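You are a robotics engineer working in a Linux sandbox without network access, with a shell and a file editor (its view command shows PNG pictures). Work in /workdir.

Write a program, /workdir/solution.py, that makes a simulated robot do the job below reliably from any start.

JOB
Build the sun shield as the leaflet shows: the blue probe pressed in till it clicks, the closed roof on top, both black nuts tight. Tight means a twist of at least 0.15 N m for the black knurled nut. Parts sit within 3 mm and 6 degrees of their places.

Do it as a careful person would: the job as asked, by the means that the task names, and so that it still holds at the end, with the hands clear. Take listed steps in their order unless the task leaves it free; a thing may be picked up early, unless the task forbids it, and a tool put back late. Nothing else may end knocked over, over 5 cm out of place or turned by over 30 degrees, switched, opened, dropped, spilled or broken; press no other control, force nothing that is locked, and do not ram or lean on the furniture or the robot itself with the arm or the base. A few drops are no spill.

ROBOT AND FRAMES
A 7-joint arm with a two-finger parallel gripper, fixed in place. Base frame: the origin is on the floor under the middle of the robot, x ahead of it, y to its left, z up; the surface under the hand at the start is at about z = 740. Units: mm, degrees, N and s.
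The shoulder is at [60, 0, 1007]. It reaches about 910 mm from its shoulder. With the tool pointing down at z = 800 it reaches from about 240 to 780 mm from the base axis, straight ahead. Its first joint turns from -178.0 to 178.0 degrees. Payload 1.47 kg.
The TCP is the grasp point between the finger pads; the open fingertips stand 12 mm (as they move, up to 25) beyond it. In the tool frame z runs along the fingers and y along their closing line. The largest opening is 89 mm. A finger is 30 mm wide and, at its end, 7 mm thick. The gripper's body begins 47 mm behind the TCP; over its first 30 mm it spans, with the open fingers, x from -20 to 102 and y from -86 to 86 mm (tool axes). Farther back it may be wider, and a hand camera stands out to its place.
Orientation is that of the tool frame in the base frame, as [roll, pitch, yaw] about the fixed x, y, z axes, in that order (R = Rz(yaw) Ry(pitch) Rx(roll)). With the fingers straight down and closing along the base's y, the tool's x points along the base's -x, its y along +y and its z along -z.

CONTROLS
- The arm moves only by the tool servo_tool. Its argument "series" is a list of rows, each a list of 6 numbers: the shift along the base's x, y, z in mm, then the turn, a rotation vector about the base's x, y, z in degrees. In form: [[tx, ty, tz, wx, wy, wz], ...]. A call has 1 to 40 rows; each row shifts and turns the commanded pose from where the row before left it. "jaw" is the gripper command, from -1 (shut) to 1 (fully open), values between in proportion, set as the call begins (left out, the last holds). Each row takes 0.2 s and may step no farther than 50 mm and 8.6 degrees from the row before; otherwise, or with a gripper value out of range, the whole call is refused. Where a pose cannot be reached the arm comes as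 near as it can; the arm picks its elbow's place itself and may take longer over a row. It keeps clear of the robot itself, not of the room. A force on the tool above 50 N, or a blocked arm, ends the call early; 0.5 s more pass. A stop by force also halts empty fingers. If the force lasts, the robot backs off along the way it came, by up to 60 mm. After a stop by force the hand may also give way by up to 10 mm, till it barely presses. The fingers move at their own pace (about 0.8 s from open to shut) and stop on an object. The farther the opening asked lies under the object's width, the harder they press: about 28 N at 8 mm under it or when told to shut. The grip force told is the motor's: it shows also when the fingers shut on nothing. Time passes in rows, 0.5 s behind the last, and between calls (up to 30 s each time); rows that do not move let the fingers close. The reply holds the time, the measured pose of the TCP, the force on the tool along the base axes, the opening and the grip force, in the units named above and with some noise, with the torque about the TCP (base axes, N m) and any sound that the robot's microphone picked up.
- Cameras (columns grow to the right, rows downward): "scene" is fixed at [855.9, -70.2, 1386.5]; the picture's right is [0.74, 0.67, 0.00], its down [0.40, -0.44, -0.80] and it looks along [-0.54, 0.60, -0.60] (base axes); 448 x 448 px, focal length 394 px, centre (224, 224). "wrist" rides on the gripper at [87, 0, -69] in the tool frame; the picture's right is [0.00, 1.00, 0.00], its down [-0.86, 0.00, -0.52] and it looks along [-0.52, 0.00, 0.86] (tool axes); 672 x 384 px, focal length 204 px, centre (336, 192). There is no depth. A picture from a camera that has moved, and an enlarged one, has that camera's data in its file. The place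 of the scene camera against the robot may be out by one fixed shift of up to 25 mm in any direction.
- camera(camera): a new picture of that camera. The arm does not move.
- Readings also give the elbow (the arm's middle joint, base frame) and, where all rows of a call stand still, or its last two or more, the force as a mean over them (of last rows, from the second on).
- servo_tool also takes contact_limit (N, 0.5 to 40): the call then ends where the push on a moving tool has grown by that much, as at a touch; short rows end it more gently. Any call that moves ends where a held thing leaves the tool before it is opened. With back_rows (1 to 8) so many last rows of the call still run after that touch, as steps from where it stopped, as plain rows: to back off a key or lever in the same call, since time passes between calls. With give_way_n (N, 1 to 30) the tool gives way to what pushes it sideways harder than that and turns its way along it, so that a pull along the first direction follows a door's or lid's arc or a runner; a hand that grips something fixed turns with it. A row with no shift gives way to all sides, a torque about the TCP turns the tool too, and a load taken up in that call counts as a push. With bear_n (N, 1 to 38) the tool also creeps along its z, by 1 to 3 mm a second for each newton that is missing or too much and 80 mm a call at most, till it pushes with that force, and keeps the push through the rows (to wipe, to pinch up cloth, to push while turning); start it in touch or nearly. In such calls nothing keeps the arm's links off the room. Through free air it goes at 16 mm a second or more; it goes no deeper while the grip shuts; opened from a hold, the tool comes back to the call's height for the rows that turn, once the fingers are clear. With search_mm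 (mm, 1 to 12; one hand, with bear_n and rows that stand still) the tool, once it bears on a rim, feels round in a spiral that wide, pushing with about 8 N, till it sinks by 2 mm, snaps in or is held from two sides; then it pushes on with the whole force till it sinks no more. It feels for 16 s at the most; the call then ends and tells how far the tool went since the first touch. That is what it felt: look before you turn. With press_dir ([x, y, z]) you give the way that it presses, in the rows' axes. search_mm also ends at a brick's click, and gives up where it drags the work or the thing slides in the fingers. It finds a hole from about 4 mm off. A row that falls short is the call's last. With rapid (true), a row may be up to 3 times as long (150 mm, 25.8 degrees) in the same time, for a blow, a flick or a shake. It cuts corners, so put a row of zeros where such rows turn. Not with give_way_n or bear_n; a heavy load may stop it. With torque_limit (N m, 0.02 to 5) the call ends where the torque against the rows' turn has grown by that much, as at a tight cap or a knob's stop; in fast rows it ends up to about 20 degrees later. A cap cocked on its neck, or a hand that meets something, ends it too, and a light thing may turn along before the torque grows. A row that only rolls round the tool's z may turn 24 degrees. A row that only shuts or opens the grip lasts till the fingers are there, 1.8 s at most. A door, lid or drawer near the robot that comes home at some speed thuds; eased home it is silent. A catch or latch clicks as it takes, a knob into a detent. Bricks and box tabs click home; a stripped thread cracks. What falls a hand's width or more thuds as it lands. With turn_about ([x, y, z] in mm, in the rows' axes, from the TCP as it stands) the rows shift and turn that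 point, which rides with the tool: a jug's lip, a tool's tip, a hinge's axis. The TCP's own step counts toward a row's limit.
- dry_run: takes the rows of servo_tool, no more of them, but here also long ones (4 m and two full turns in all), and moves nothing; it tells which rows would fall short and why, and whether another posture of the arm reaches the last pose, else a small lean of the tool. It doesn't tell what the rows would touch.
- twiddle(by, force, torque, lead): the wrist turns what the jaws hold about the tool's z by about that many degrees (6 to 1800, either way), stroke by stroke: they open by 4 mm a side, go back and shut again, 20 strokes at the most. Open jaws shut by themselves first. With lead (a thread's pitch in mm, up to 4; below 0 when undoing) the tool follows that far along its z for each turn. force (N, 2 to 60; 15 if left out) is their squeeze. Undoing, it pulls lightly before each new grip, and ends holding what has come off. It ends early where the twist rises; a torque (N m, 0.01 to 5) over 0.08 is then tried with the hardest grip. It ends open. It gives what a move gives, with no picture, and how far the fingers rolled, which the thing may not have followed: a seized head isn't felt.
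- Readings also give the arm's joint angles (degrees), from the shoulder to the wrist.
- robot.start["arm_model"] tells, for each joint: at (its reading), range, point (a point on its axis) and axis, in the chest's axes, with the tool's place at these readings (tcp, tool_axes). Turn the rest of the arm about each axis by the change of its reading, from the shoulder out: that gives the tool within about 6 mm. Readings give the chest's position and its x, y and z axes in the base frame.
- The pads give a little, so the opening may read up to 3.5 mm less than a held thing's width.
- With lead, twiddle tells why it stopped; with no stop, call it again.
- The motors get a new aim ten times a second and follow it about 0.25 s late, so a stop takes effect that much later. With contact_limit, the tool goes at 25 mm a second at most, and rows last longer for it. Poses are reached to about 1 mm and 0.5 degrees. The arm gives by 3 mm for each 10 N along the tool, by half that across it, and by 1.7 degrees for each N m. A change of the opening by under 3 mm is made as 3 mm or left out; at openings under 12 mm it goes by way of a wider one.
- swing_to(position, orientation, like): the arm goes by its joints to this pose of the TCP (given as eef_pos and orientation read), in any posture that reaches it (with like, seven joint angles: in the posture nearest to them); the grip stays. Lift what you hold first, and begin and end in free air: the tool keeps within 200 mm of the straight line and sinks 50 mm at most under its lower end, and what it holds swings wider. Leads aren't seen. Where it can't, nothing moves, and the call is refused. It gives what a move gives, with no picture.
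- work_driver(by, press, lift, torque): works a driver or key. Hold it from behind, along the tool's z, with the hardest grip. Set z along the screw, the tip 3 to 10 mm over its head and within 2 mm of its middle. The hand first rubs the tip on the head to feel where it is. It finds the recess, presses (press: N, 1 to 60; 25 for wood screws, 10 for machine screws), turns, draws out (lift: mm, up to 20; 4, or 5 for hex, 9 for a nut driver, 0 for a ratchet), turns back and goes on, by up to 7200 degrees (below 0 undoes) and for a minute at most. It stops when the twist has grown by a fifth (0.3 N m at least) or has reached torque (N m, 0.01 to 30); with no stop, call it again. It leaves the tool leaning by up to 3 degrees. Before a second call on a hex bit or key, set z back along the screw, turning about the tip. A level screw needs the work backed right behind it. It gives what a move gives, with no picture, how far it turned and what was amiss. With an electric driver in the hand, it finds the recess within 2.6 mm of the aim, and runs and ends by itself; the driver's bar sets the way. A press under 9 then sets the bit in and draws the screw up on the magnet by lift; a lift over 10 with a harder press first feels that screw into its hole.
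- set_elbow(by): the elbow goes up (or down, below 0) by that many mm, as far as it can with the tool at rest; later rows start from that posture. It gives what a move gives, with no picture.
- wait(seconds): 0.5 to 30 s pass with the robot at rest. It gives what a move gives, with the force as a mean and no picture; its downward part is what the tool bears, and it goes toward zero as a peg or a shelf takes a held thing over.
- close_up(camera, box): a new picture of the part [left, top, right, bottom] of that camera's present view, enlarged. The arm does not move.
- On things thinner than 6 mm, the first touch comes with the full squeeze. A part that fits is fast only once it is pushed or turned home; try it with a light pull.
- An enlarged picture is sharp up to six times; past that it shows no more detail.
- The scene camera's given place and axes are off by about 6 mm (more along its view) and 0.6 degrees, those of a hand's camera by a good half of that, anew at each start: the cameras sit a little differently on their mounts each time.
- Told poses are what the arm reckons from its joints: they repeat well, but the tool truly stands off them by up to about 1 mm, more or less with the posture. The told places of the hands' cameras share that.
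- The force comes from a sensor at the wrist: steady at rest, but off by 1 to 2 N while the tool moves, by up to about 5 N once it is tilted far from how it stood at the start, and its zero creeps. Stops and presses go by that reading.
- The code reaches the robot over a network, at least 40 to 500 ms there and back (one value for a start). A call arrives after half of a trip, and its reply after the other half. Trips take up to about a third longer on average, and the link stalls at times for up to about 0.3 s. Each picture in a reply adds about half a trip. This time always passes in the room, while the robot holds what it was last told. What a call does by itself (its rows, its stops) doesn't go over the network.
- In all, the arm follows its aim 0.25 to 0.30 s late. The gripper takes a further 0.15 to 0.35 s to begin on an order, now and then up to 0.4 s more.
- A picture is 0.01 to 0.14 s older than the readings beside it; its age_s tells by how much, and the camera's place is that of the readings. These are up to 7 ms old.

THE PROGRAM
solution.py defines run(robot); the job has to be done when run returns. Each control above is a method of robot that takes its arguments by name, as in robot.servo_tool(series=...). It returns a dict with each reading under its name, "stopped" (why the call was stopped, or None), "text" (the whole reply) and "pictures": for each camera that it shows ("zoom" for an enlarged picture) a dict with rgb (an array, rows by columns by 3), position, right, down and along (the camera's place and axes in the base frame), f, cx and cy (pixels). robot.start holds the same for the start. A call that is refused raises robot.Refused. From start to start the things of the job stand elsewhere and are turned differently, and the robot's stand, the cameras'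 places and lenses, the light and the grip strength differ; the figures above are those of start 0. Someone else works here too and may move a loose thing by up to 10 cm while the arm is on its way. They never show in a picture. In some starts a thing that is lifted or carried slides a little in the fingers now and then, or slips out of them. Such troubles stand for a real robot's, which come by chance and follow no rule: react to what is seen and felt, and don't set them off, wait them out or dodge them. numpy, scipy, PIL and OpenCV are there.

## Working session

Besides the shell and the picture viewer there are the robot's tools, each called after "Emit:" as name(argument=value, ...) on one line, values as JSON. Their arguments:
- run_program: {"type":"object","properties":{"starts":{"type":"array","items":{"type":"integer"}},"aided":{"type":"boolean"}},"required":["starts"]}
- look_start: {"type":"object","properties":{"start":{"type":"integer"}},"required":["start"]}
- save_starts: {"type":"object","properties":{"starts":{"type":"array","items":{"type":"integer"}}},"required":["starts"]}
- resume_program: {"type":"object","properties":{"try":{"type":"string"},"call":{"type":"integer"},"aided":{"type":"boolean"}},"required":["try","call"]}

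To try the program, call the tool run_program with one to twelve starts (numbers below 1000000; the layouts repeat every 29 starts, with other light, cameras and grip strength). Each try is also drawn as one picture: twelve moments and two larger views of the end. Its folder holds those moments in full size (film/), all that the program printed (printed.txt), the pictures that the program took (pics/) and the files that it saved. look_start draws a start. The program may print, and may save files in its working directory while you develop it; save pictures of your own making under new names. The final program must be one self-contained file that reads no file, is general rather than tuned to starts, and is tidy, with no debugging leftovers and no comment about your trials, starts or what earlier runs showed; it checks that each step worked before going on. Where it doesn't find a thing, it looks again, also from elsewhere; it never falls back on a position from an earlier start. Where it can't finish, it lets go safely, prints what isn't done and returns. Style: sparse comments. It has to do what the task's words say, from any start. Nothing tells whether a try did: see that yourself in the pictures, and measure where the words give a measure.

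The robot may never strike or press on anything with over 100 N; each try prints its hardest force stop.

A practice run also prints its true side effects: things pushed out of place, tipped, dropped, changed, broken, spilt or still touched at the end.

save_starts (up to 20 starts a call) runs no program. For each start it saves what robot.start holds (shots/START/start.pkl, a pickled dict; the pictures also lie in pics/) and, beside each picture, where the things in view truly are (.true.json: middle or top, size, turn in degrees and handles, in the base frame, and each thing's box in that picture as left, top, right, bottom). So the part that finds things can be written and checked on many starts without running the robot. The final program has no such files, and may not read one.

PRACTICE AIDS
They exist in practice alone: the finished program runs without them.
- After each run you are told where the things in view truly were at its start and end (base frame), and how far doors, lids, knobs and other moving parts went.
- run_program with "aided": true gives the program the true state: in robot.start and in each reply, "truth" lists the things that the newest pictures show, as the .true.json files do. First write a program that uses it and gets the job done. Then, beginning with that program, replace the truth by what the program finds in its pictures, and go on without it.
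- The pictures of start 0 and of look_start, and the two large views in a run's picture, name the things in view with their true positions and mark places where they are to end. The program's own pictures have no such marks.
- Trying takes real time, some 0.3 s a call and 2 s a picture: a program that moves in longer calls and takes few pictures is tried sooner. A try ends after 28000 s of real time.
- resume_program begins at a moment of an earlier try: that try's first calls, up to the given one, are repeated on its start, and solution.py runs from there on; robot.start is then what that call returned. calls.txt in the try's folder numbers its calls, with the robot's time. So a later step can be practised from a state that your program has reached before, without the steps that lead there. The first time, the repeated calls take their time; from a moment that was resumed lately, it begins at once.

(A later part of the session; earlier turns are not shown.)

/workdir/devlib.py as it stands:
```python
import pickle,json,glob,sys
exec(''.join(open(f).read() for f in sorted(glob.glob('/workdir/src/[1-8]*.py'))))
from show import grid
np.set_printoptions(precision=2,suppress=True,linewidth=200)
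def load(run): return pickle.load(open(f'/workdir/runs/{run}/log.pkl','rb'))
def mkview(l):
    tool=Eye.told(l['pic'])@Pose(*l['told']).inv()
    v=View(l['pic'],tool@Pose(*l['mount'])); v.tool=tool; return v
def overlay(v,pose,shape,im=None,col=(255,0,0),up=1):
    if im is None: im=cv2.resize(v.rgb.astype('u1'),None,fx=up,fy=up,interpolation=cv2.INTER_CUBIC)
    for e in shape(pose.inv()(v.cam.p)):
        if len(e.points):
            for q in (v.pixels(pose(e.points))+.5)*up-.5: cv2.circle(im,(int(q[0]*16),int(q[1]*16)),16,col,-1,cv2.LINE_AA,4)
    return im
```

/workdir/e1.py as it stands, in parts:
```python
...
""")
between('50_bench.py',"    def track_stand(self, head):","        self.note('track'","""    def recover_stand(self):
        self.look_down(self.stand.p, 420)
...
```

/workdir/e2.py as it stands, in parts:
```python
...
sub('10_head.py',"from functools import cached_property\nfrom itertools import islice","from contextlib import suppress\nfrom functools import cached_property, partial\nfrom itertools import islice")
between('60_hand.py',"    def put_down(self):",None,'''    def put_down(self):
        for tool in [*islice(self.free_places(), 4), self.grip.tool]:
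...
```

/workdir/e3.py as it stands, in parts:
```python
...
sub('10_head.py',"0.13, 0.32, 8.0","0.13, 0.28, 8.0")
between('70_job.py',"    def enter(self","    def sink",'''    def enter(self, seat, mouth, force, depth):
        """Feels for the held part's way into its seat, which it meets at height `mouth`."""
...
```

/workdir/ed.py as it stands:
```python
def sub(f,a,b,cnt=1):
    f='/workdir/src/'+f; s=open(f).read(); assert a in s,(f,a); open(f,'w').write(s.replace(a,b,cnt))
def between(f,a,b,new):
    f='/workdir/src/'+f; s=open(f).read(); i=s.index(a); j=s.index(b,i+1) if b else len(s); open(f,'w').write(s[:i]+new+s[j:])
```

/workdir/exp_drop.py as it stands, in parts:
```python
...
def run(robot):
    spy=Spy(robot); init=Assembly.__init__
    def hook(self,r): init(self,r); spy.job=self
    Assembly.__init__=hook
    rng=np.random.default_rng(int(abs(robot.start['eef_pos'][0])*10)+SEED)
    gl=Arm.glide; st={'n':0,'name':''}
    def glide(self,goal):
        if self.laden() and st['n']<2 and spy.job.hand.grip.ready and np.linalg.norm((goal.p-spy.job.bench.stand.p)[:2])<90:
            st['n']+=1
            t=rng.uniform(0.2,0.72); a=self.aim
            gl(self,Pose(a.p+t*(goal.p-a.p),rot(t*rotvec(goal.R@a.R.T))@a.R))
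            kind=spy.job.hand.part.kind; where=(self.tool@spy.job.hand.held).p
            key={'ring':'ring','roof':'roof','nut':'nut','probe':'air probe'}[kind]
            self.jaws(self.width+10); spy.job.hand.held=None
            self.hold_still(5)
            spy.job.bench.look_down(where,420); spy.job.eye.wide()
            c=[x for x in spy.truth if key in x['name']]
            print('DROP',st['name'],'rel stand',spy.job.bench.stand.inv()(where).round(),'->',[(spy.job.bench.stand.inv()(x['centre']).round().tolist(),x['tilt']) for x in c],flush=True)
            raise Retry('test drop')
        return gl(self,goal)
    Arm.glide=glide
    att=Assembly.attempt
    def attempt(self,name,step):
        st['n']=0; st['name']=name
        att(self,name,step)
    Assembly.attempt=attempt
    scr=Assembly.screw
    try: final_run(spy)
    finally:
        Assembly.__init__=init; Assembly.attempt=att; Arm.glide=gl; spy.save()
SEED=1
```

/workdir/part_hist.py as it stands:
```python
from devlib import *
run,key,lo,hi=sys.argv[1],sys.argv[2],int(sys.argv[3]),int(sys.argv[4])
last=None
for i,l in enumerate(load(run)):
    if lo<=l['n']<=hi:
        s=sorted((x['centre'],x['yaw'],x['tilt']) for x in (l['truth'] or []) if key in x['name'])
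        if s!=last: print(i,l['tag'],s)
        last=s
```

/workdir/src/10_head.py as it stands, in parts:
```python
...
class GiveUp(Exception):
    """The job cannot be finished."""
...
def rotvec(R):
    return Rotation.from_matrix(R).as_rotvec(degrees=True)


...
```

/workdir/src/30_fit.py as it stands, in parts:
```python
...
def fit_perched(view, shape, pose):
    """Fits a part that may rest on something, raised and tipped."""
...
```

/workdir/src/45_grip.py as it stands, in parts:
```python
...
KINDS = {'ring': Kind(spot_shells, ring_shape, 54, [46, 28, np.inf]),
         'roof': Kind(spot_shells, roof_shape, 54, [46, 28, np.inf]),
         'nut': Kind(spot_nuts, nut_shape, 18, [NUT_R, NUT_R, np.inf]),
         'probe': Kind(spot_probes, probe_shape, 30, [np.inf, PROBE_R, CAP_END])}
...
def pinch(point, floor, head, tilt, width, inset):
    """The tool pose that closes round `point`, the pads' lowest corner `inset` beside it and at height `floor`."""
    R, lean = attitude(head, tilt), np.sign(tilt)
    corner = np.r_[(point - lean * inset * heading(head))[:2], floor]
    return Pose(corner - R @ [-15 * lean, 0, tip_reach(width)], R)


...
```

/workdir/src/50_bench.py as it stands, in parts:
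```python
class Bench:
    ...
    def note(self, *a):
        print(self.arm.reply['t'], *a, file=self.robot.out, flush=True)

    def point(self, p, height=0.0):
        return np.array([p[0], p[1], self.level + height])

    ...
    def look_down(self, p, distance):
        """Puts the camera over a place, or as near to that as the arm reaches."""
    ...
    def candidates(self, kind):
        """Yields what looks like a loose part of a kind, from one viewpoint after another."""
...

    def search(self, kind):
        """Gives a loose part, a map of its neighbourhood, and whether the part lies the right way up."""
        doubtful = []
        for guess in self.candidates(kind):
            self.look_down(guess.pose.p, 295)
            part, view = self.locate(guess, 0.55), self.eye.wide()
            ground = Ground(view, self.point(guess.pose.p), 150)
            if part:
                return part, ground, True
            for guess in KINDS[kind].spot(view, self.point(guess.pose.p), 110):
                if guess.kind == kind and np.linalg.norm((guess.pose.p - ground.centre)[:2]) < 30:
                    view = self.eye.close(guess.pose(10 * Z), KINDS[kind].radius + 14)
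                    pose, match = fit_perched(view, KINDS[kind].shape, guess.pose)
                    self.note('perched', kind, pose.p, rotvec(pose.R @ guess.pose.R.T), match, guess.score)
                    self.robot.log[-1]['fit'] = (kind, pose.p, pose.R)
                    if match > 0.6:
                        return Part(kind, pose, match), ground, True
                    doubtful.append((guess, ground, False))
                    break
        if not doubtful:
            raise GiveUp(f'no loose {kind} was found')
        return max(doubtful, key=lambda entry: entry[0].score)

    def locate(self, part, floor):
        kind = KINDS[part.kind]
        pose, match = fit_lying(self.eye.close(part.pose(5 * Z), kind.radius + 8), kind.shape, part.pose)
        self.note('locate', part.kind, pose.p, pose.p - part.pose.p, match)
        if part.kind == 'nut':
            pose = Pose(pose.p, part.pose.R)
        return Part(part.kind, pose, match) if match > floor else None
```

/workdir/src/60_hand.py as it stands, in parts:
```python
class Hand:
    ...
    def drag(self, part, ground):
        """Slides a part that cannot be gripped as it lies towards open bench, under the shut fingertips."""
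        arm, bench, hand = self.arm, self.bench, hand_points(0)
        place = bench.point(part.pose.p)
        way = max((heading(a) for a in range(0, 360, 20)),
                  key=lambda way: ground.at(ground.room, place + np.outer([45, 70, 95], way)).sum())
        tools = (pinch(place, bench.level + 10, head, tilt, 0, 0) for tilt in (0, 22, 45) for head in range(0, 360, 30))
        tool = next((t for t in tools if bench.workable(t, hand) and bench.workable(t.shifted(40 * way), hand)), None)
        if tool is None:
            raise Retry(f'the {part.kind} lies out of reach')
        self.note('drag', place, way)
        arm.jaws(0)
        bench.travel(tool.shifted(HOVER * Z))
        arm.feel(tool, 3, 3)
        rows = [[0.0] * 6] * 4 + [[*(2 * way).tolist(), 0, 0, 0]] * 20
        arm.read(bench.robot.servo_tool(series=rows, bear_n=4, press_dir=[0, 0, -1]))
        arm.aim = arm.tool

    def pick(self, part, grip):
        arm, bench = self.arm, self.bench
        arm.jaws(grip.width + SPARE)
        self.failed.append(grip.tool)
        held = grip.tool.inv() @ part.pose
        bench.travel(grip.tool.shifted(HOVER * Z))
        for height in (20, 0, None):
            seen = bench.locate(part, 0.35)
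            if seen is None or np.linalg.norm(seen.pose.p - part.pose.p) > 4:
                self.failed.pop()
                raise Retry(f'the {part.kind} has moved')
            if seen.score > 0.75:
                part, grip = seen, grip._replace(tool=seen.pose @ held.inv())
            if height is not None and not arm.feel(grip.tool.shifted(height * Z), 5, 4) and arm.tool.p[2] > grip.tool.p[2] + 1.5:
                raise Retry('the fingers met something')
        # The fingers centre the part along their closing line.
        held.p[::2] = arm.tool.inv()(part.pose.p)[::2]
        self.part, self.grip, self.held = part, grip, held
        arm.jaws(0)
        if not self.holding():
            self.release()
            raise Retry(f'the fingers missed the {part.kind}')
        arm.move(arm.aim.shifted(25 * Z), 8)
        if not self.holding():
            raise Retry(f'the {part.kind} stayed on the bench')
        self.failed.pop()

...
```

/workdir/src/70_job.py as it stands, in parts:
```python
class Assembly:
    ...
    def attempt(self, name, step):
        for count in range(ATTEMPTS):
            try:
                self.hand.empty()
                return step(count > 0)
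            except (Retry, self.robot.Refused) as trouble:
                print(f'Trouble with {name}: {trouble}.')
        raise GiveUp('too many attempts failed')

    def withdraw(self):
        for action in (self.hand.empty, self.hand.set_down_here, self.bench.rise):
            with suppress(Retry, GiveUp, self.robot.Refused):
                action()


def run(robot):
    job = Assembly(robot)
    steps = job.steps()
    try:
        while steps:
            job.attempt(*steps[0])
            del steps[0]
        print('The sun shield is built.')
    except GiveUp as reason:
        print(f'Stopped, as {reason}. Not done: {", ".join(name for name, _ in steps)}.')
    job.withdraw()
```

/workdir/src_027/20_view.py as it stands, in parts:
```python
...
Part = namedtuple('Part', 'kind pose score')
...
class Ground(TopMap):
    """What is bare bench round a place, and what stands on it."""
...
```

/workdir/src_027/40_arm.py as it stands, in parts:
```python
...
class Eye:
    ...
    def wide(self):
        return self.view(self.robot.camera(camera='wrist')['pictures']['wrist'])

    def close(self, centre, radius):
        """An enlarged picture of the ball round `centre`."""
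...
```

```bash
cd /workdir && grep -v "servo\|swing\|  pic" runs/031_start96/trace.txt | awk '$1>215 && $1<520' | grep -v "track\|top\|seated" | cut -c1-170 | head -70
```

```text
216.3 locate probe [349.88 597.8  749.26] [-6.09 -0.01  0.  ] 0.20454545454545456
216.3 perched probe [351.59 599.89 765.36] [5.74 0.06 3.13] 0.3181818181818182 0.94455373
222.2 locate probe [350.06 600.81 749.26] [ 1.83 -0.89  0.  ] 0.3068181818181818
222.2 perched probe [352.13 599.99 765.68] [6.96 0.12 5.25] 0.38636363636363635 0.9363814
228.3 locate probe [352.9  604.39 749.26] [1.05 1.08 0.  ] 0.14772727272727273
228.3 perched probe [352.43 599.81 766.32] [  3.93 -13.28   3.72] 0.375 0.9446732
235.2 locate probe [359.36 589.18 749.26] [-1.24 -7.5   0.  ] 0.38636363636363635
235.2 perched probe [351.57 600.98 754.95] [  2.97 -13.34   2.75] 0.36363636363636365 0.9395512
235.2 drag [350.84 599.31 741.76] [1. 0. 0.]
262.2 locate probe [421.82 598.55 749.26] [-0.25 -0.81  0.  ] 1.0
262.2 grip probe 15 False 20 20.8 93.10202474900787
272.6 locate probe [421.62 598.11 749.26] [-0.19 -0.44  0.  ] 0.8977272727272727
274.9 locate probe [421.43 597.95 749.26] [-0.19 -0.16  0.  ] 0.9204545454545454
277.1 locate probe [421.47 597.78 749.26] [ 0.03 -0.17  0.  ] 0.9444444444444444
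300.0 put down [292.07 559.36 768.19] 2.4580989006233267
308.9 locate probe [290.51 561.07 749.26] [ 1.44 -0.29  0.  ] 1.0
308.9 grip probe 15 True 0 2.6 -176.5204423117161
319.1 locate probe [289.02 560.29 749.26] [-1.49 -0.78  0.  ] 0.9659090909090909
321.4 locate probe [288.29 560.05 749.26] [-0.72 -0.24  0.  ] 0.9310344827586207
323.6 locate probe [288.7  560.11 749.26] [0.4  0.06 0.  ] 0.7045454545454546
342.2 held [ 1.3   0.   25.88] [-0.27  0.05  0.89 -0.04 -0.02 -0.03] 0.8421052631578947 [-0.37  0.05  0.96 -0.05 -0.13 -0.03] 0.8552631578947368
342.2 socket [-0.75 -1.68  0.  ] 0.5849056603773585
344.0 held [ 1.59  0.05 26.16] [-0.66  0.01  0.6  -0.04 -0.31 -0.03] 0.868421052631579 [-0.7   0.    0.65 -0.04 -0.33 -0.02] 0.8289473684210527
356.6 enter [0. 0. 0.] [-0.53 -2.26 73.31] [ 0.33 -0.03  0.57]
368.2 pressed [ 0.2  -0.98 67.72] 1
379.3 probe gap 0 [-0.45  0.23 57.  ] [-0.05  0.   -0.45 -0.05 -1.02 -0.  ] 0.7471264367816092
379.3 probe gap 4 [-0.45  0.23 57.  ] [ 0.    0.   -4.34 -0.18 -0.97 -0.  ] 0.7471264367816092
379.3 probe gap 8 [-0.45  0.23 57.  ] [ 0.04  0.   -8.14 -0.41 -0.91 -0.  ] 0.7471264367816092
388.4 locate ring [528.9  476.66 741.76] [ 0.98 -0.83  0.  ] 1.0
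388.4 grip ring 56 True 0 0.4 29.4844697541461
398.6 locate ring [529.21 476.54 741.76] [ 0.32 -0.12  0.  ] 0.98125
401.0 locate ring [528.83 476.49 741.76] [-0.38 -0.06  0.  ] 0.99375
403.1 locate ring [528.99 476.13 741.76] [ 0.17 -0.35  0.  ] 0.91875
427.6 locate ring [348.82 644.18 741.76] [0.89 0.77 0.  ] 1.0
427.6 grip ring 56 True 0 0.5 41.67046257926779
438.2 locate ring [348.99 644.09 741.76] [ 0.16 -0.09  0.  ] 1.0
440.6 locate ring [348.74 643.97 741.76] [-0.24 -0.12  0.  ] 0.99375
442.8 locate ring [348.93 644.05 741.76] [0.19 0.08 0.  ] 0.93125
468.1 locate ring [364.85 601.2  741.76] [ 0.82 -0.19  0.  ] 1.0
468.1 grip ring 56 True 0 0.1 67.60421008706756
478.5 locate ring [364.74 601.25 741.76] [-0.11  0.05  0.  ] 0.99375
480.9 locate ring [364.7  601.08 741.76] [-0.05 -0.16  0.  ] 0.9875
483.1 locate ring [364.56 601.07 741.76] [-0.14 -0.01  0.  ] 0.94375
494.0 check [-0.33 -0.33  0.  ] 0.6515151515151515
495.5 held [ 4.2   0.   22.85] [-0.55  0.07  0.17 -0.23 -0.08 -0.06] 0.8125 [-0.55  0.07  0.17 -0.23 -0.09 -0.06] 0.8125
504.9 enter [0. 0. 0.] [ -0.29  -0.5  125.82] [-1.72 -2.4   1.77]
507.5 sink [ -0.36  -0.38 126.02] [-0.4  -0.45  0.69]
```

```bash
cd /workdir && awk '($1>493 && $1<530 && $2!~/^[0-9]/) || ($2>493 && $2<530)' runs/031_start96/trace.txt | grep -v "pic " | cut -c1-300 | head -40
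```

```text
312 494.0 servo feel<travel<stack {'contact_limit': 6} [387.2, 493.0, 912.2] [-180.0, 0.1, 135.0] F [-0.2, 0.1, 0.0] [-0.03, -0.03, 0.01] w 56.0 27.8 [ 46  27  14  91  -7  63 -74] 
494.0 check [-0.33 -0.33  0.  ] 0.6515151515151515
314 495.5 servo hold_still<tare<enter  [387.1, 493.1, 912.7] [179.9, 0.0, 135.0] F [-0.18, 0.0, 0.03] [-0.01, -0.03, 0.01] w 56.0 27.3 [ 46  27  14  91  -7  63 -74] 
495.5 held [ 4.2   0.   22.85] [-0.55  0.07  0.17 -0.23 -0.08 -0.06] 0.8125 [-0.55  0.07  0.17 -0.23 -0.09 -0.06] 0.8125
316 497.1 servo go<move<settle  [386.9, 493.2, 895.5] [-179.9, 0.0, 135.0] F [-0.2, 0.1, 0.1] [-0.04, -0.01, 0.01] w 56.0 28.4 [ 47  28  11  92  -6  61 -75] 
317 498.0 servo go<move<settle  [386.7, 493.2, 897.4] [-179.9, 0.0, 135.0] F [-0.3, 0.1, 0.2] [-0.03, -0.03, 0.02] w 56.0 27.8 [ 47  27  11  92  -6  61 -75] 
318 499.5 servo press<enter<stack  [386.8, 493.4, 895.5] [-179.9, 0.0, 135.0] F [-0.3, 0.0, -0.08] [-0.05, -0.03, 0.0] w 56.0 27.8 [ 47  28  11  92  -6  61 -75] 
319 501.0 servo press<enter<stack  [387.1, 493.4, 893.5] [-179.9, 0.0, 135.0] F [-0.31, -0.04, -0.05] [-0.03, -0.01, 0.0] w 56.0 27.3 [ 47  28  11  93  -6  60 -75] 
320 502.5 servo press<enter<stack  [386.4, 493.0, 891.7] [-179.8, 0.0, 135.1] F [-1.25, -0.94, 1.43] [-0.02, -0.02, 0.03] w 56.0 27.4 [ 47  28  11  93  -6  60 -75] 
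321 504.0 servo press<enter<stack  [386.1, 492.7, 890.7] [-179.8, -0.1, 135.1] F [-1.66, -1.89, 2.78] [-0.02, 0.04, 0.04] w 56.0 27.8 [ 47  28  11  93  -6  60 -75] 
322 504.9 servo go<press<enter  [386.1, 492.7, 890.6] [-179.7, 0.0, 135.1] F [-1.9, -2.4, 1.8] [-0.05, 0.05, 0.05] w 56.0 27.7 [ 47  28  11  93  -6  60 -75] 
504.9 enter [0. 0. 0.] [ -0.29  -0.5  125.82] [-1.72 -2.4   1.77]
323 506.2 servo feel<lower<sink {'contact_limit': 5} [386.1, 492.8, 890.9] [-179.8, 0.0, 135.0] F [-0.8, -0.6, 0.4] [-0.03, 0.04, 0.03] w 56.0 27.7 [ 47  28  11  93  -6  60 -75] ["stopped in row 3: the force on the tool changed by as much as was asked; the commanded pose now lies on the row's line, 
324 507.5 servo hold_still<lower<sink  [386.1, 492.8, 890.8] [-179.8, 0.0, 135.0] F [-0.58, -0.45, 0.72] [0.02, 0.05, 0.03] w 56.0 27.6 [ 47  28  11  93  -6  60 -75] 
507.5 sink [ -0.36  -0.38 126.02] [-0.4  -0.45  0.69]
325 509.2 servo go<rise<travel  [386.7, 493.1, 946.2] [-179.8, 0.0, 135.0] F [-0.2, 0.2, 0.3] [-0.05, -0.01, -0.01] w 56.0 27.9 [ 47  25  12  88  -6  68 -75] 
326 512.7 servo go<<genexpr><glide  [250.5, 577.5, 945.5] [-179.8, 0.1, 101.4] F [-0.8, 0.0, 0.1] [-0.01, -0.07, 0.0] w 56.0 27.8 [ 63  29  12  82  -6  70 -26] 
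327 516.2 servo go<<genexpr><glide  [115.2, 661.1, 945.5] [-180.0, 0.0, 67.4] F [0.0, 0.2, 0.0] [-0.05, 0.0, 0.01] w 56.0 27.8 [80 43  8 60 -6 78 20] 
328 522.5 servo feel<travel<put_down {'contact_limit': 6} [115.0, 661.2, 808.5] [-179.9, 0.0, 67.5] F [-0.2, 0.0, -0.1] [-0.02, -0.02, 0.01] w 56.0 28.2 [81 48  6 72 -6 60 21] 
329 526.6 servo feel<touch_down<put_down {'contact_limit': 4} [114.7, 661.1, 764.7] [-179.9, 0.0, 67.5] F [-0.5, -0.1, 0.8] [0.0, -0.08, 0.01] w 56.0 27.6 [81 52  6 74 -6 55 21] ["stopped in row 16: the force on the tool changed by as much as was asked; the commanded pose now lies on the row's line,
526.6 put down [114.32 661.23 765.32] 1.3759296836642534
330 527.9 servo hold_still<jaws<release {'jaw': 0.46} [114.7, 661.0, 764.6] [-179.9, 0.0, 67.5] F [-0.3, 0.1, 0.32] [-0.03, 0.01, 0.0] w 64.8 0.0 [81 52  6 74 -6 55 21] 
```

```bash
cd /workdir && python3 - <<'E'
from ed import *
sub('60_hand.py',"""        tools = (pinch(place, bench.level + 10, head, tilt, 0, 0) for tilt in (0, 22, 45) for head in range(0, 360, 30))
""","""        tools = (pinch(place + shift * KINDS[part.kind].radius * way, bench.level + 10, head, tilt, 0, 0)
                 for shift in (0, 0.4) for tilt in (0, 22, 45) for head in range(0, 360, 30))
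""")
sub('60_hand.py',"np.linalg.norm(seen.pose.p - part.pose.p) > 4:","np.linalg.norm(seen.pose.p - part.pose.p) > 8:")
between('50_bench.py','    def search','    def locate','''    def search(self, kind):
        """Gives a loose part, a map of its neighbourhood, and whether it lies so that it can be gripped."""
        doubtful = []
        for guess in self.candidates(kind):
            self.look_down(guess.pose.p, 295)
            part, view = self.locate(guess, 0.55), self.eye.wide()
            ground = Ground(view, self.point(guess.pose.p), 150)
            if part:
                return part, ground, True
            guess = next((p for p in KINDS[kind].spot(view, self.point(guess.pose.p), 110)
                          if p.kind == kind and np.linalg.norm((p.pose.p - guess.pose.p)[:2]) < 30), None)
            if guess is None:
                continue
            view = self.eye.close(guess.pose(10 * Z), KINDS[kind].radius + 14)
            pose, match = fit_perched(view, KINDS[kind].shape, guess.pose)
            self.note('perched', kind, pose.p, rotvec(pose.R @ guess.pose.R.T), match, guess.score)
            # A shell on its back looks like one that floats level, lower than anything that could bear it.
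            on_its_back = kind in ('ring', 'roof') and pose.R[2, 2] > 0.99 and 8 < pose.p[2] - self.level < 12.5
            if match < 0.6:
                doubtful.append((guess, ground, False))
            elif not on_its_back:
                return Part(kind, pose, match), ground, True
        if not doubtful:
            raise GiveUp(f'no usable {kind} was found')
        return max(doubtful, key=lambda entry: entry[0].score)

''')
sub('70_job.py',"except (Retry, self.robot.Refused) as trouble:","except (Retry, ValueError, self.robot.Refused) as trouble:")
sub('70_job.py',"""    job.withdraw()""","""    finally:
        job.withdraw()""")
E
sh mk.sh; tail -22 src/70_job.py
```

```text
            except (Retry, ValueError, self.robot.Refused) as trouble:
                print(f'Trouble with {name}: {trouble}.')
        raise GiveUp('too many attempts failed')

    def withdraw(self):
        for action in (self.hand.empty, self.hand.set_down_here, self.bench.rise):
            with suppress(Retry, GiveUp, self.robot.Refused):
                action()


def run(robot):
    job = Assembly(robot)
    steps = job.steps()
    try:
        while steps:
            job.attempt(*steps[0])
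            del steps[0]
        print('The sun shield is built.')
    except GiveUp as reason:
        print(f'Stopped, as {reason}. Not done: {", ".join(name for name, _ in steps)}.')
    finally:
        job.withdraw()
```

Emit:
run_program(starts=[120,121,122,123,124,125,126,127,145,146,147,148], aided=true)

```text
start 120: the program ran to its end; ended at 1128 s after 488 calls; force stops 0; side effects: none; picture: runs/032_start120/film.png
truly, at the start (base frame, mm): white louvre ring middle [154.0, 549.0, 749.0], turned 116.0 degrees; white louvre ring middle [282.0, 622.0, 749.0], turned 169.0 degrees; white louvre ring middle [312.0, 385.0, 749.0], turned -136.0 degrees; white shield roof middle [502.0, 590.0, 749.0], turned -134.0 degrees; blue air probe middle [238.0, 509.0, 747.0], turned -120.0 degrees; black knurled nut middle [349.0, 305.0, 747.0], turned 117.0 degrees; black knurled nut middle [475.0, 422.0, 747.0], turned 11.0 degrees; wooden probe holder middle [397.0, 331.0, 747.0], turned -45.0 degrees; shield stand middle [383.0, 494.0, 805.0], turned -45.0 degrees
truly, at the end (base frame, mm): white louvre ring middle [384.0, 494.0, 831.0], turned 136.0 degrees; white louvre ring middle [384.0, 494.0, 813.0], turned -44.0 degrees; white louvre ring middle [384.0, 494.0, 795.0], turned -44.0 degrees; white shield roof middle [384.0, 494.0, 849.0], turned -44.0 degrees; black knurled nut middle [362.0, 515.0, 865.0], turned 69.0 degrees; black knurled nut middle [405.0, 473.0, 865.0], turned 47.0 degrees; shield stand middle [383.0, 494.0, 805.0], turned -44.0 degrees; wooden probe holder middle [397.0, 331.0, 747.0], turned -45.0 degrees; scrap tray middle [293.0, 824.0, 754.0], turned -45.0 degrees; shield leaflet middle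 [645.0, 769.0, 873.0], turned -43.0 degrees
Trouble with the second ring: the ring has moved.
The sun shield is built.

start 121: the program ran to its end; ended at 977 s after 475 calls; force stops 0; side effects: none; picture: runs/032_start121/film.png
truly, at the start (base frame, mm): white louvre ring middle [207.0, 510.0, 749.0], turned -42.0 degrees; white louvre ring middle [315.0, 550.0, 749.0], turned 57.0 degrees; white louvre ring middle [307.0, 330.0, 749.0], turned -44.0 degrees; white shield roof middle [479.0, 520.0, 749.0], turned 38.0 degrees; blue air probe middle [547.0, 332.0, 747.0], turned -21.0 degrees; black knurled nut middle [269.0, 433.0, 747.0], turned -58.0 degrees; black knurled nut middle [524.0, 290.0, 747.0], turned 140.0 degrees; shield stand middle [419.0, 387.0, 805.0], turned -45.0 degrees; wooden probe holder middle [433.0, 225.0, 747.0], turned -45.0 degrees
truly, at the end (base frame, mm): white louvre ring middle [418.0, 388.0, 831.0], turned -46.0 degrees; white louvre ring middle [418.0, 388.0, 813.0], turned 134.0 degrees; white louvre ring middle [418.0, 388.0, 795.0], turned -46.0 degrees; white shield roof middle [418.0, 388.0, 849.0], turned 134.0 degrees; black knurled nut middle [397.0, 409.0, 865.0], turned -130.0 degrees; black knurled nut middle [439.0, 366.0, 865.0], turned 117.0 degrees; shield stand middle [418.0, 388.0, 805.0], turned -46.0 degrees; wooden probe holder middle [433.0, 225.0, 747.0], turned -45.0 degrees; shield leaflet middle [665.0, 651.0, 873.0], turned -49.0 degrees; scrap tray middle [329.0, 718.0, 754.0], turned -45.0 degrees
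Trouble with the second ring: it slipped out of the fingers.
Trouble with the second ring: it slipped out of the fingers.
The sun shield is built.

start 122: the program ran to its end; ended at 1105 s after 494 calls; force stops 0; side effects: none; picture: runs/032_start122/film.png
truly, at the start (base frame, mm): white louvre ring middle [395.0, 248.0, 749.0], turned 111.0 degrees; white louvre ring middle [578.0, 457.0, 749.0], turned 139.0 degrees; white louvre ring middle [380.0, 446.0, 749.0], turned -94.0 degrees; white shield roof middle [691.0, 314.0, 749.0], turned 10.0 degrees; blue air probe middle [509.0, 73.0, 747.0], turned -1.0 degrees; black knurled nut middle [342.0, 356.0, 747.0], turned -28.0 degrees; black knurled nut middle [556.0, 222.0, 747.0], turned -61.0 degrees; black clamp knob middle [283.0, 764.0, 849.0], turned -45.0 degrees; orange battery cover middle [283.0, 764.0, 829.0], turned -45.0 degrees; green cell middle [283.0, 740.0, 790.0], turned -45.0 degrees; scrap tray middle [400.0, 647.0, 754.0], turned -45.0 degrees; shield stand middle [489.0, 317.0, 805.0], turned -45.0 degrees; burnt cell middle [259.0, 764.0, 790.0], turned -45.0 degrees; green cell middle [307.0, 764.0, 790.0], turned -45.0 degrees
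truly, at the end (base frame, mm): white louvre ring middle [489.0, 317.0, 795.0], turned -47.0 degrees; white louvre ring middle [489.0, 317.0, 813.0], turned 133.0 degrees; white louvre ring middle [489.0, 317.0, 831.0], turned 133.0 degrees; white shield roof middle [489.0, 317.0, 849.0], turned 133.0 degrees; black knurled nut middle [468.0, 339.0, 865.0], turned -85.0 degrees; black knurled nut middle [509.0, 295.0, 865.0], turned -22.0 degrees; shield stand middle [488.0, 317.0, 805.0], turned -47.0 degrees; wooden probe holder middle [503.0, 154.0, 747.0], turned -45.0 degrees; shield leaflet middle [736.0, 573.0, 873.0], turned -44.0 degrees; scrap tray middle [400.0, 647.0, 754.0], turned -45.0 degrees
Trouble with the third ring: the ring has moved.
Trouble with the roof: the roof stayed on the bench.
The sun shield is built.

start 123: the program ran to its end; ended at 988 s after 469 calls; force stops 0; side effects: none; picture: runs/032_start123/film.png
truly, at the start (base frame, mm): white louvre ring middle [489.0, 508.0, 749.0], turned 155.0 degrees; white louvre ring middle [192.0, 425.0, 749.0], turned 26.0 degrees; white louvre ring middle [274.0, 515.0, 749.0], turned -50.0 degrees; white shield roof middle [501.0, 363.0, 749.0], turned -40.0 degrees; blue air probe middle [608.0, 403.0, 747.0], turned 8.0 degrees; black knurled nut middle [347.0, 620.0, 747.0], turned 53.0 degrees; black knurled nut middle [524.0, 430.0, 747.0], turned 40.0 degrees; shield stand middle [383.0, 423.0, 805.0], turned -45.0 degrees; wooden probe holder middle [397.0, 260.0, 747.0], turned -45.0 degrees
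truly, at the end (base frame, mm): white louvre ring middle [384.0, 423.0, 795.0], turned -44.0 degrees; white louvre ring middle [384.0, 423.0, 831.0], turned 136.0 degrees; white louvre ring middle [383.0, 423.0, 813.0], turned -44.0 degrees; white shield roof middle [383.0, 423.0, 849.0], turned 136.0 degrees; black knurled nut middle [362.0, 444.0, 865.0], turned -5.0 degrees; black knurled nut middle [405.0, 402.0, 865.0], turned 4.0 degrees; shield stand middle [383.0, 423.0, 805.0], turned -44.0 degrees; wooden probe holder middle [397.0, 260.0, 747.0], turned -45.0 degrees; scrap tray middle [293.0, 753.0, 754.0], turned -45.0 degrees; shield leaflet middle [648.0, 701.0, 873.0], turned -42.0 degrees
The sun shield is built.

start 124: the program ran to its end; ended at 1094 s after 470 calls; force stops 0; side effects: none; picture: runs/032_start124/film.png
truly, at the start (base frame, mm): white louvre ring middle [283.0, 480.0, 749.0], turned -78.0 degrees; white louvre ring middle [584.0, 545.0, 749.0], turned 169.0 degrees; white louvre ring middle [331.0, 658.0, 749.0], turned 89.0 degrees; white shield roof middle [541.0, 407.0, 749.0], turned 157.0 degrees; blue air probe middle [644.0, 403.0, 747.0], turned -71.0 degrees; black knurled nut middle [552.0, 633.0, 747.0], turned -87.0 degrees; black knurled nut middle [561.0, 302.0, 747.0], turned 7.0 degrees; shield stand middle [454.0, 494.0, 805.0], turned -45.0 degrees; wooden probe holder middle [468.0, 331.0, 747.0], turned -45.0 degrees
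truly, at the end (base frame, mm): white louvre ring middle [453.0, 493.0, 795.0], turned -45.0 degrees; white louvre ring middle [453.0, 494.0, 831.0], turned -45.0 degrees; white louvre ring middle [453.0, 493.0, 813.0], turned 135.0 degrees; white shield roof middle [453.0, 494.0, 849.0], turned -45.0 degrees; black knurled nut middle [475.0, 472.0, 865.0], turned -143.0 degrees; black knurled nut middle [433.0, 515.0, 865.0], turned -47.0 degrees; shield stand middle [454.0, 493.0, 805.0], turned -45.0 degrees; wooden probe holder middle [468.0, 331.0, 747.0], turned -45.0 degrees; shield leaflet middle [688.0, 747.0, 873.0], turned -41.0 degrees; scrap tray middle [364.0, 824.0, 754.0], turned -45.0 degrees
The sun shield is built.

start 125: the program ran to its end; ended at 819 s after 422 calls; force stops 0; side effects: none; picture: runs/032_start125/film.png
truly, at the start (base frame, mm): white louvre ring middle [193.0, 586.0, 749.0], turned 62.0 degrees; white louvre ring middle [348.0, 640.0, 749.0], turned 42.0 degrees; white louvre ring middle [529.0, 475.0, 749.0], turned 29.0 degrees; white shield roof middle [308.0, 373.0, 749.0], turned 84.0 degrees; blue air probe middle [463.0, 573.0, 747.0], turned 3.0 degrees; black knurled nut middle [444.0, 306.0, 747.0], turned -36.0 degrees; black knurled nut middle [489.0, 393.0, 747.0], turned -43.0 degrees; wooden probe holder middle [397.0, 331.0, 747.0], turned -45.0 degrees; shield stand middle [383.0, 494.0, 805.0], turned -45.0 degrees
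truly, at the end (base frame, mm): white louvre ring middle [384.0, 494.0, 831.0], turned 135.0 degrees; white louvre ring middle [384.0, 494.0, 813.0], turned 135.0 degrees; white louvre ring middle [384.0, 493.0, 795.0], turned 135.0 degrees; white shield roof middle [384.0, 494.0, 849.0], turned 135.0 degrees; black knurled nut middle [405.0, 472.0, 865.0], turned -41.0 degrees
Trouble with the probe: the probe has moved.
Trouble with the first nut: it slipped out of the fingers.
Stopped, as no usable nut was found. Not done: the second nut.

start 126: the program ran to its end; ended at 1029 s after 441 calls; force stops 0; side effects: none; picture: runs/032_start126/film.png
truly, at the start (base frame, mm): white louvre ring middle [203.0, 457.0, 749.0], turned 141.0 degrees; white louvre ring middle [244.0, 309.0, 749.0], turned 92.0 degrees; white louvre ring middle [340.0, 551.0, 749.0], turned -131.0 degrees; white shield roof middle [449.0, 480.0, 749.0], turned 126.0 degrees; blue air probe middle [447.0, 260.0, 747.0], turned 140.0 degrees; black knurled nut middle [509.0, 318.0, 747.0], turned -101.0 degrees; black knurled nut middle [460.0, 338.0, 747.0], turned 143.0 degrees; shield stand middle [348.0, 387.0, 805.0], turned -45.0 degrees; wooden probe holder middle [362.0, 225.0, 747.0], turned -45.0 degrees
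truly, at the end (base frame, mm): white louvre ring middle [348.0, 388.0, 813.0], turned 135.0 degrees; white louvre ring middle [348.0, 388.0, 795.0], turned 134.0 degrees; white louvre ring middle [348.0, 388.0, 831.0], turned -45.0 degrees; white shield roof middle [348.0, 388.0, 849.0], turned 135.0 degrees; black knurled nut middle [327.0, 409.0, 865.0], turned -134.0 degrees; black knurled nut middle [369.0, 366.0, 865.0], turned 91.0 degrees; shield stand middle [348.0, 388.0, 805.0], turned -45.0 degrees; wooden probe holder middle [362.0, 225.0, 747.0], turned -45.0 degrees; scrap tray middle [258.0, 718.0, 754.0], turned -45.0 degrees; shield leaflet middle [616.0, 665.0, 873.0], turned -45.0 degrees
The sun shield is built.

start 127: the program ran to its end; ended at 1092 s after 471 calls; force stops 0; side effects: none; picture: runs/032_start127/film.png
truly, at the start (base frame, mm): white louvre ring middle [290.0, 303.0, 749.0], turned 135.0 degrees; white louvre ring middle [268.0, 583.0, 749.0], turned 54.0 degrees; white louvre ring middle [208.0, 409.0, 749.0], turned 16.0 degrees; white shield roof middle [568.0, 335.0, 749.0], turned -11.0 degrees; blue air probe middle [351.0, 324.0, 747.0], turned 147.0 degrees; black knurled nut middle [489.0, 170.0, 747.0], turned 172.0 degrees; black knurled nut middle [310.0, 461.0, 747.0], turned -66.0 degrees; shield stand middle [419.0, 387.0, 805.0], turned -45.0 degrees; wooden probe holder middle [433.0, 225.0, 747.0], turned -45.0 degrees
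truly, at the end (base frame, mm): white louvre ring middle [418.0, 388.0, 795.0], turned 135.0 degrees; white louvre ring middle [417.0, 389.0, 831.0], turned 135.0 degrees; white louvre ring middle [417.0, 389.0, 813.0], turned 135.0 degrees; white shield roof middle [418.0, 389.0, 849.0], turned 135.0 degrees; black knurled nut middle [397.0, 410.0, 865.0], turned 118.0 degrees; black knurled nut middle [439.0, 367.0, 865.0], turned -135.0 degrees; shield stand middle [418.0, 388.0, 805.0], turned -45.0 degrees; wooden probe holder middle [433.0, 225.0, 747.0], turned -45.0 degrees; scrap tray middle [329.0, 718.0, 754.0], turned -45.0 degrees; shield leaflet middle [685.0, 667.0, 873.0], turned -43.0 degrees
Trouble with the third ring: it slipped out of the fingers.
The sun shield is built.

start 145: the program ran to its end; ended at 977 s after 452 calls; force stops 0; side effects: none; picture: runs/032_start145/film.png
truly, at the start (base frame, mm): white louvre ring middle [195.0, 510.0, 749.0], turned 85.0 degrees; white louvre ring middle [402.0, 599.0, 749.0], turned 79.0 degrees; white louvre ring middle [517.0, 552.0, 749.0], turned -158.0 degrees; white shield roof middle [622.0, 389.0, 749.0], turned -67.0 degrees; blue air probe middle [417.0, 307.0, 747.0], turned 98.0 degrees; black knurled nut middle [255.0, 412.0, 747.0], turned -58.0 degrees; black knurled nut middle [504.0, 341.0, 747.0], turned 129.0 degrees; wooden probe holder middle [468.0, 260.0, 747.0], turned -45.0 degrees; shield stand middle [454.0, 423.0, 805.0], turned -45.0 degrees
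truly, at the end (base frame, mm): white louvre ring middle [454.0, 423.0, 831.0], turned 134.0 degrees; white louvre ring middle [454.0, 423.0, 813.0], turned 134.0 degrees; white louvre ring middle [454.0, 423.0, 795.0], turned -46.0 degrees; white shield roof middle [454.0, 423.0, 849.0], turned -46.0 degrees; black knurled nut middle [433.0, 444.0, 865.0], turned -123.0 degrees; black knurled nut middle [474.0, 401.0, 865.0], turned 52.0 degrees; shield stand middle [454.0, 423.0, 805.0], turned -46.0 degrees; wooden probe holder middle [468.0, 260.0, 747.0], turned -45.0 degrees; shield leaflet middle [707.0, 684.0, 873.0], turned -42.0 degrees; scrap tray middle [364.0, 753.0, 754.0], turned -45.0 degrees
The sun shield is built.

start 146: the program ran to its end; ended at 146 s after 89 calls; force stops 0; side effects: sh probe on the floor; picture: runs/032_start146/film.png
truly, at the start (base frame, mm): white louvre ring middle [211.0, 359.0, 749.0], turned -71.0 degrees; white louvre ring middle [292.0, 587.0, 749.0], turned -5.0 degrees; white louvre ring middle [453.0, 534.0, 749.0], turned -106.0 degrees; white shield roof middle [480.0, 380.0, 749.0], turned -175.0 degrees; blue air probe middle [386.0, 338.0, 747.0], turned 167.0 degrees; black knurled nut middle [380.0, 238.0, 747.0], turned 150.0 degrees; black knurled nut middle [440.0, 295.0, 747.0], turned -71.0 degrees; wooden probe holder middle [327.0, 260.0, 747.0], turned -45.0 degrees; shield stand middle [313.0, 423.0, 805.0], turned -45.0 degrees
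truly, at the end (base frame, mm): white louvre ring middle [211.0, 359.0, 749.0], turned -71.0 degrees; white louvre ring middle [292.0, 587.0, 749.0], turned -5.0 degrees; white louvre ring middle [453.0, 534.0, 749.0], turned -106.0 degrees; white shield roof middle [480.0, 380.0, 749.0], turned -175.0 degrees; black knurled nut middle [380.0, 238.0, 747.0], turned 150.0 degrees; black knurled nut middle [440.0, 295.0, 747.0], turned -71.0 degrees
Trouble with the probe: it slipped out of the fingers.
Trouble with the probe: it slipped out of the fingers.
Stopped, as no usable probe was found. Not done: the probe, the first ring, the second ring, the third ring, the roof, the first nut, the second nut.

start 147: the program ran to its end; ended at 936 s after 456 calls; force stops 0; side effects: none; picture: runs/032_start147/film.png
truly, at the start (base frame, mm): white louvre ring middle [140.0, 420.0, 749.0], turned 149.0 degrees; white louvre ring middle [180.0, 601.0, 749.0], turned 70.0 degrees; white louvre ring middle [450.0, 487.0, 749.0], turned 133.0 degrees; white shield roof middle [214.0, 306.0, 749.0], turned 105.0 degrees; blue air probe middle [458.0, 304.0, 747.0], turned 105.0 degrees; black knurled nut middle [224.0, 503.0, 747.0], turned -131.0 degrees; black knurled nut middle [397.0, 223.0, 747.0], turned -155.0 degrees; wooden probe holder middle [327.0, 260.0, 747.0], turned -45.0 degrees; shield stand middle [313.0, 423.0, 805.0], turned -45.0 degrees
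truly, at the end (base frame, mm): white louvre ring middle [313.0, 423.0, 813.0], turned 135.0 degrees; white louvre ring middle [313.0, 422.0, 831.0], turned 135.0 degrees; white louvre ring middle [313.0, 423.0, 795.0], turned 135.0 degrees; white shield roof middle [313.0, 423.0, 849.0], turned 135.0 degrees; black knurled nut middle [334.0, 401.0, 865.0], turned 84.0 degrees; black knurled nut middle [291.0, 444.0, 865.0], turned 164.0 degrees; shield stand middle [313.0, 423.0, 805.0], turned -45.0 degrees; wooden probe holder middle [327.0, 260.0, 747.0], turned -45.0 degrees; shield leaflet middle [550.0, 691.0, 873.0], turned -46.0 degrees; scrap tray middle [223.0, 753.0, 754.0], turned -45.0 degrees
Trouble with the third ring: it slipped out of the fingers.
The sun shield is built.

start 148: the program ran to its end; ended at 928 s after 461 calls; force stops 0; side effects: none; picture: runs/032_start148/film.png
truly, at the start (base frame, mm): white louvre ring middle [265.0, 482.0, 749.0], turned -65.0 degrees; white louvre ring middle [357.0, 550.0, 749.0], turned -41.0 degrees; white louvre ring middle [453.0, 593.0, 749.0], turned 117.0 degrees; white shield roof middle [634.0, 423.0, 749.0], turned -164.0 degrees; blue air probe middle [428.0, 283.0, 747.0], turned 40.0 degrees; black knurled nut middle [387.0, 356.0, 747.0], turned -77.0 degrees; black knurled nut middle [586.0, 538.0, 747.0], turned 85.0 degrees; wooden probe holder middle [468.0, 260.0, 747.0], turned -45.0 degrees; shield stand middle [454.0, 423.0, 805.0], turned -45.0 degrees
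truly, at the end (base frame, mm): white louvre ring middle [454.0, 423.0, 831.0], turned -46.0 degrees; white louvre ring middle [454.0, 423.0, 795.0], turned -46.0 degrees; white louvre ring middle [454.0, 423.0, 813.0], turned 134.0 degrees; white shield roof middle [454.0, 423.0, 849.0], turned -46.0 degrees; black knurled nut middle [475.0, 401.0, 865.0], turned -135.0 degrees; black knurled nut middle [433.0, 444.0, 865.0], turned 5.0 degrees; shield stand middle [454.0, 422.0, 805.0], turned -46.0 degrees; wooden probe holder middle [466.0, 263.0, 747.0], turned -45.0 degrees; shield leaflet middle [696.0, 683.0, 873.0], turned -51.0 degrees; scrap tray middle [364.0, 753.0, 754.0], turned -45.0 degrees
Trouble with the first nut: the nut has moved.
The sun shield is built.
```

```bash
cd /workdir && grep -B3 -A1 "left the tool" runs/032_start{125,146}/trace.txt | cut -c11-270; echo; grep "left the tool" runs/032_start{121,127,147}/trace.txt | cut -c11-200; grep -A0 "move<pick" runs/032_start122/trace.txt | cut -c1-200; python3 part_hist.py 032_start125 nut 200 430 | tail -12; python3 part_hist.py 032_start146 "air probe" 0 430
```

```text
tart125/trace.txt-281 479.3 servo hold_still<jaws<pick {'jaw': -1.0} [490.1, 394.0, 767.9] [-179.7, 0.0, 45.1] F [0.27, 0.01, 0.34] [0.0, 0.06, -0.02] w 23.2 28.1 [ 41  36   1 100  -1  43  -2] 
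tart125/trace.txt-282 481.0 servo go<move<pick  [490.0, 393.7, 792.6] [-179.7, 0.0, 45.1] F [0.2, -0.2, 0.1] [0.03, 0.04, -0.03] w 23.2 27.8 [ 41  34   1 100  -1  46  -2] 
tart125/trace.txt-283 483.3 servo go<rise<travel  [489.7, 393.7, 943.7] [-179.7, 0.1, 45.1] F [0.2, -0.1, 0.1] [0.02, 0.04, -0.02] w 23.2 28.0 [41 23  2 91 -1 66 -2] 
tart125/trace.txt:284 485.4 servo go<<genexpr><glide  [435.2, 443.5, 943.3] [-179.8, 0.1, 45.1] F [0.2, -0.2, 0.5] [0.02, 0.05, -0.02] w 0.0 22.9 [46 22  5 91 -2 66  6] ['heard: thud', 'stopped in row 7: the held thing left the tool; the commanded pose is now 
tart125/trace.txt-285 487.3 servo hold_still<jaws<release {'jaw': -0.26} [435.2, 443.6, 943.6] [-179.8, 0.0, 45.1] F [0.36, -0.18, 0.7] [0.05, 0.06, -0.02] w 32.8 0.1 [46 22  5 91 -2 66  6] ['heard: thud']

tart146/trace.txt-63.5 locate probe [388.45 337.87 748.82] [ 0.09 -0.02  0.  ] 0.9213483146067416
tart146/trace.txt-41 65.9 servo hold_still<jaws<pick {'jaw': -1.0} [388.5, 337.2, 768.8] [179.9, -0.2, -12.8] F [-0.07, 0.16, 0.1] [0.0, 0.0, -0.01] w 14.8 25.0 [ 44  20   1 128  -1  32  60] 
tart146/trace.txt-42 67.7 servo go<move<pick  [388.5, 337.2, 793.9] [179.9, -0.2, -12.8] F [0.0, -0.1, -0.2] [0.01, -0.01, -0.01] w 14.8 24.1 [ 44  16   2 128  -1  36  60] 
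tart146/trace.txt:43 70.5 servo go<rise<travel  [388.7, 337.5, 947.1] [179.9, -0.2, -12.8] F [0.0, 0.2, 0.2] [-0.03, 0.0, -0.02] w 0.0 18.6 [ 43   1   2 119   0  60  59] ['heard: thud', 'stopped in row 7: the held thing left the tool; the commanded pose is now
tart146/trace.txt-44 72.3 servo hold_still<jaws<release {'jaw': -0.46} [388.5, 337.4, 947.2] [179.9, -0.2, -12.8] F [-0.03, 0.06, 0.09] [-0.02, 0.01, -0.02] w 24.0 0.1 [ 43   1   2 119   0  60  59] 

tart146/trace.txt-105.5 locate probe [389.75 334.39 748.82] [-0.17 -0.03  0.  ] 0.9213483146067416
tart146/trace.txt-66 107.9 servo hold_still<jaws<pick {'jaw': -1.0} [389.9, 333.9, 769.3] [-179.9, 0.1, -10.6] F [-0.1, 0.12, 0.16] [-0.02, 0.0, 0.0] w 14.8 24.9 [ 42  19   4 129  -2  32  57] 
tart146/trace.txt-67 109.6 servo go<move<pick  [390.4, 334.9, 794.4] [-179.9, 0.1, -10.6] F [-0.1, 0.1, -0.2] [-0.01, -0.02, -0.01] w 14.8 24.6 [ 42  16   4 128  -2  36  57] 
tart146/trace.txt:68 112.6 servo go<rise<travel  [389.6, 334.1, 947.5] [-179.9, 0.1, -10.6] F [0.2, 0.1, 0.3] [-0.02, 0.03, -0.01] w 0.0 20.4 [ 41   1   5 119   0  60  56] ['heard: thud, thud', 'stopped in row 7: the held thing left the tool; the commanded pos
tart146/trace.txt-69 114.2 servo hold_still<jaws<release {'jaw': -0.46} [389.6, 334.0, 947.4] [-179.9, 0.1, -10.6] F [0.18, -0.01, 0.18] [-0.01, 0.02, -0.01] w 24.0 0.0 [ 41   1   5 119   0  60  56] ['heard: thud']

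tart121/trace.txt:127 182.1 servo go<rise<travel  [313.3, 546.5, 893.1] [-179.9, -0.1, 57.4] F [0.2, -0.3, 0.9] [0.05, 0.02, 0.0] w 12.4 2.1 [64 29  2 90 -1 61  8] ['stopped in row 5: the he
tart121/trace.txt:149 213.9 servo go<rise<travel  [312.3, 543.9, 937.0] [-180.0, 0.0, 57.4] F [0.1, -0.4, 0.1] [0.06, 0.02, 0.01] w 33.2 2.6 [65 26  1 86  0 67  8] ['heard: thud', 'stopped i
tart127/trace.txt:169 291.8 servo go<<genexpr><glide  [285.6, 551.5, 944.8] [179.9, 0.0, 65.4] F [0.3, 0.3, -0.3] [-0.03, 0.07, -0.01] w 12.5 2.8 [65 26  4 87 -2 68  4] ['heard: thud', 'stop
tart147/trace.txt:170 239.1 servo go<rise<travel  [178.4, 595.8, 869.6] [180.0, 0.1, 69.6] F [-0.2, -0.2, 0.9] [0.03, -0.05, 0.01] w 0.0 8.7 [77 32  3 89 -2 59 10] ['stopped in row 4: the he
42 60.6 servo go<move<pick  [517.4, 73.6, 796.0] [180.0, 28.2, -1.0] F [0.0, -0.1, -0.6] [0.02, 0.02, -0.01] w 14.7 28.1 [ 8 34  0 99  4 76  6] 
--
88 144.1 servo go<move<pick  [396.6, 244.0, 788.6] [-179.9, 0.0, 110.9] F [0.0, -0.1, -0.2] [0.02, -0.02, 0.0] w 55.9 27.5 [ 37   9  -1 140   0  31 -75] 
--
127 216.5 servo go<move<pick  [573.9, 460.7, 789.0] [-180.0, 0.0, -41.1] F [0.2, 0.2, -0.3] [-0.03, 0.02, 0.01] w 55.9 27.4 [43 57 -2 60  1 63 82] 
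--
178 306.8 servo go<move<pick  [382.4, 505.9, 789.3] [179.9, 0.0, 85.2] F [0.0, 0.3, -0.3] [-0.04, -0.02, 0.0] w 55.9 27.5 [ 57  37   1  95  -1  48 -27] 
--
215 370.9 servo go<move<pick  [687.0, 314.1, 788.2] [-179.9, -0.1, 10.3] F [0.0, 0.4, -0.3] [-0.04, -0.03, 0.0] w 55.9 6.1 [27 60  0 54  0 66 16] 
--
237 409.7 servo go<move<pick  [696.0, 316.9, 788.1] [179.8, 0.0, -169.7] F [0.1, 0.2, -0.2] [-0.02, 0.0, -0.01] w 55.9 27.5 [  24   64    5   47   -5   69 -162] 
--
279 481.0 servo go<move<pick  [556.2, 222.3, 793.9] [180.0, 0.2, -45.1] F [0.1, 0.1, 0.2] [-0.01, -0.01, -0.01] w 24.8 27.5 [ 24  27   0 111   0  42  69] 
--
403 804.6 servo go<move<pick  [342.0, 356.1, 794.0] [180.0, 0.1, 44.9] F [-0.1, 0.1, 0.6] [-0.01, -0.03, -0.01] w 24.8 28.3 [ 48  14   4 132  -2  35   8] 
62 202 locate [([444.0, 306.0, 747.0], -36.0, 0), ([489.0, 393.0, 747.0], -43.0, 0)]
85 287 view_stand [([22.0, 167.0, 53.0], 81.0, 0), ([444.0, 306.0, 747.0], -36.0, 0)]
94 310 check_stand [([22.0, 167.0, 53.0], 81.0, 0), ([404.0, 472.0, 894.0], -5.0, 1)]
96 325 measure [([22.0, 167.0, 53.0], 81.0, 0), ([405.0, 472.0, 869.0], -1.0, 0)]
100 340 see_nut [([22.0, 167.0, 53.0], 81.0, 0), ([405.0, 472.0, 868.0], 0.0, 0)]
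102 351 see_nut [([22.0, 167.0, 53.0], 81.0, 0), ([405.0, 472.0, 867.0], 0.0, 0)]
103 357 see_nut [([22.0, 167.0, 53.0], 81.0, 0), ([405.0, 472.0, 866.0], 0.0, 0)]
105 368 see_nut [([22.0, 167.0, 53.0], 81.0, 0), ([405.0, 472.0, 865.0], 0.0, 0)]
106 372 see_nut [([22.0, 167.0, 53.0], 81.0, 0), ([405.0, 472.0, 865.0], -12.0, 0)]
107 391 view_stand [([22.0, 167.0, 53.0], 81.0, 0), ([405.0, 472.0, 865.0], -41.0, 0)]
0 2 find_stand [([386.0, 338.0, 747.0], 167.0, 90)]
21 46 view_stand [([388.0, 335.0, 748.0], -101.0, 90)]
30 71 view_stand [([622.0, 252.0, 8.0], -113.0, 90)]
```

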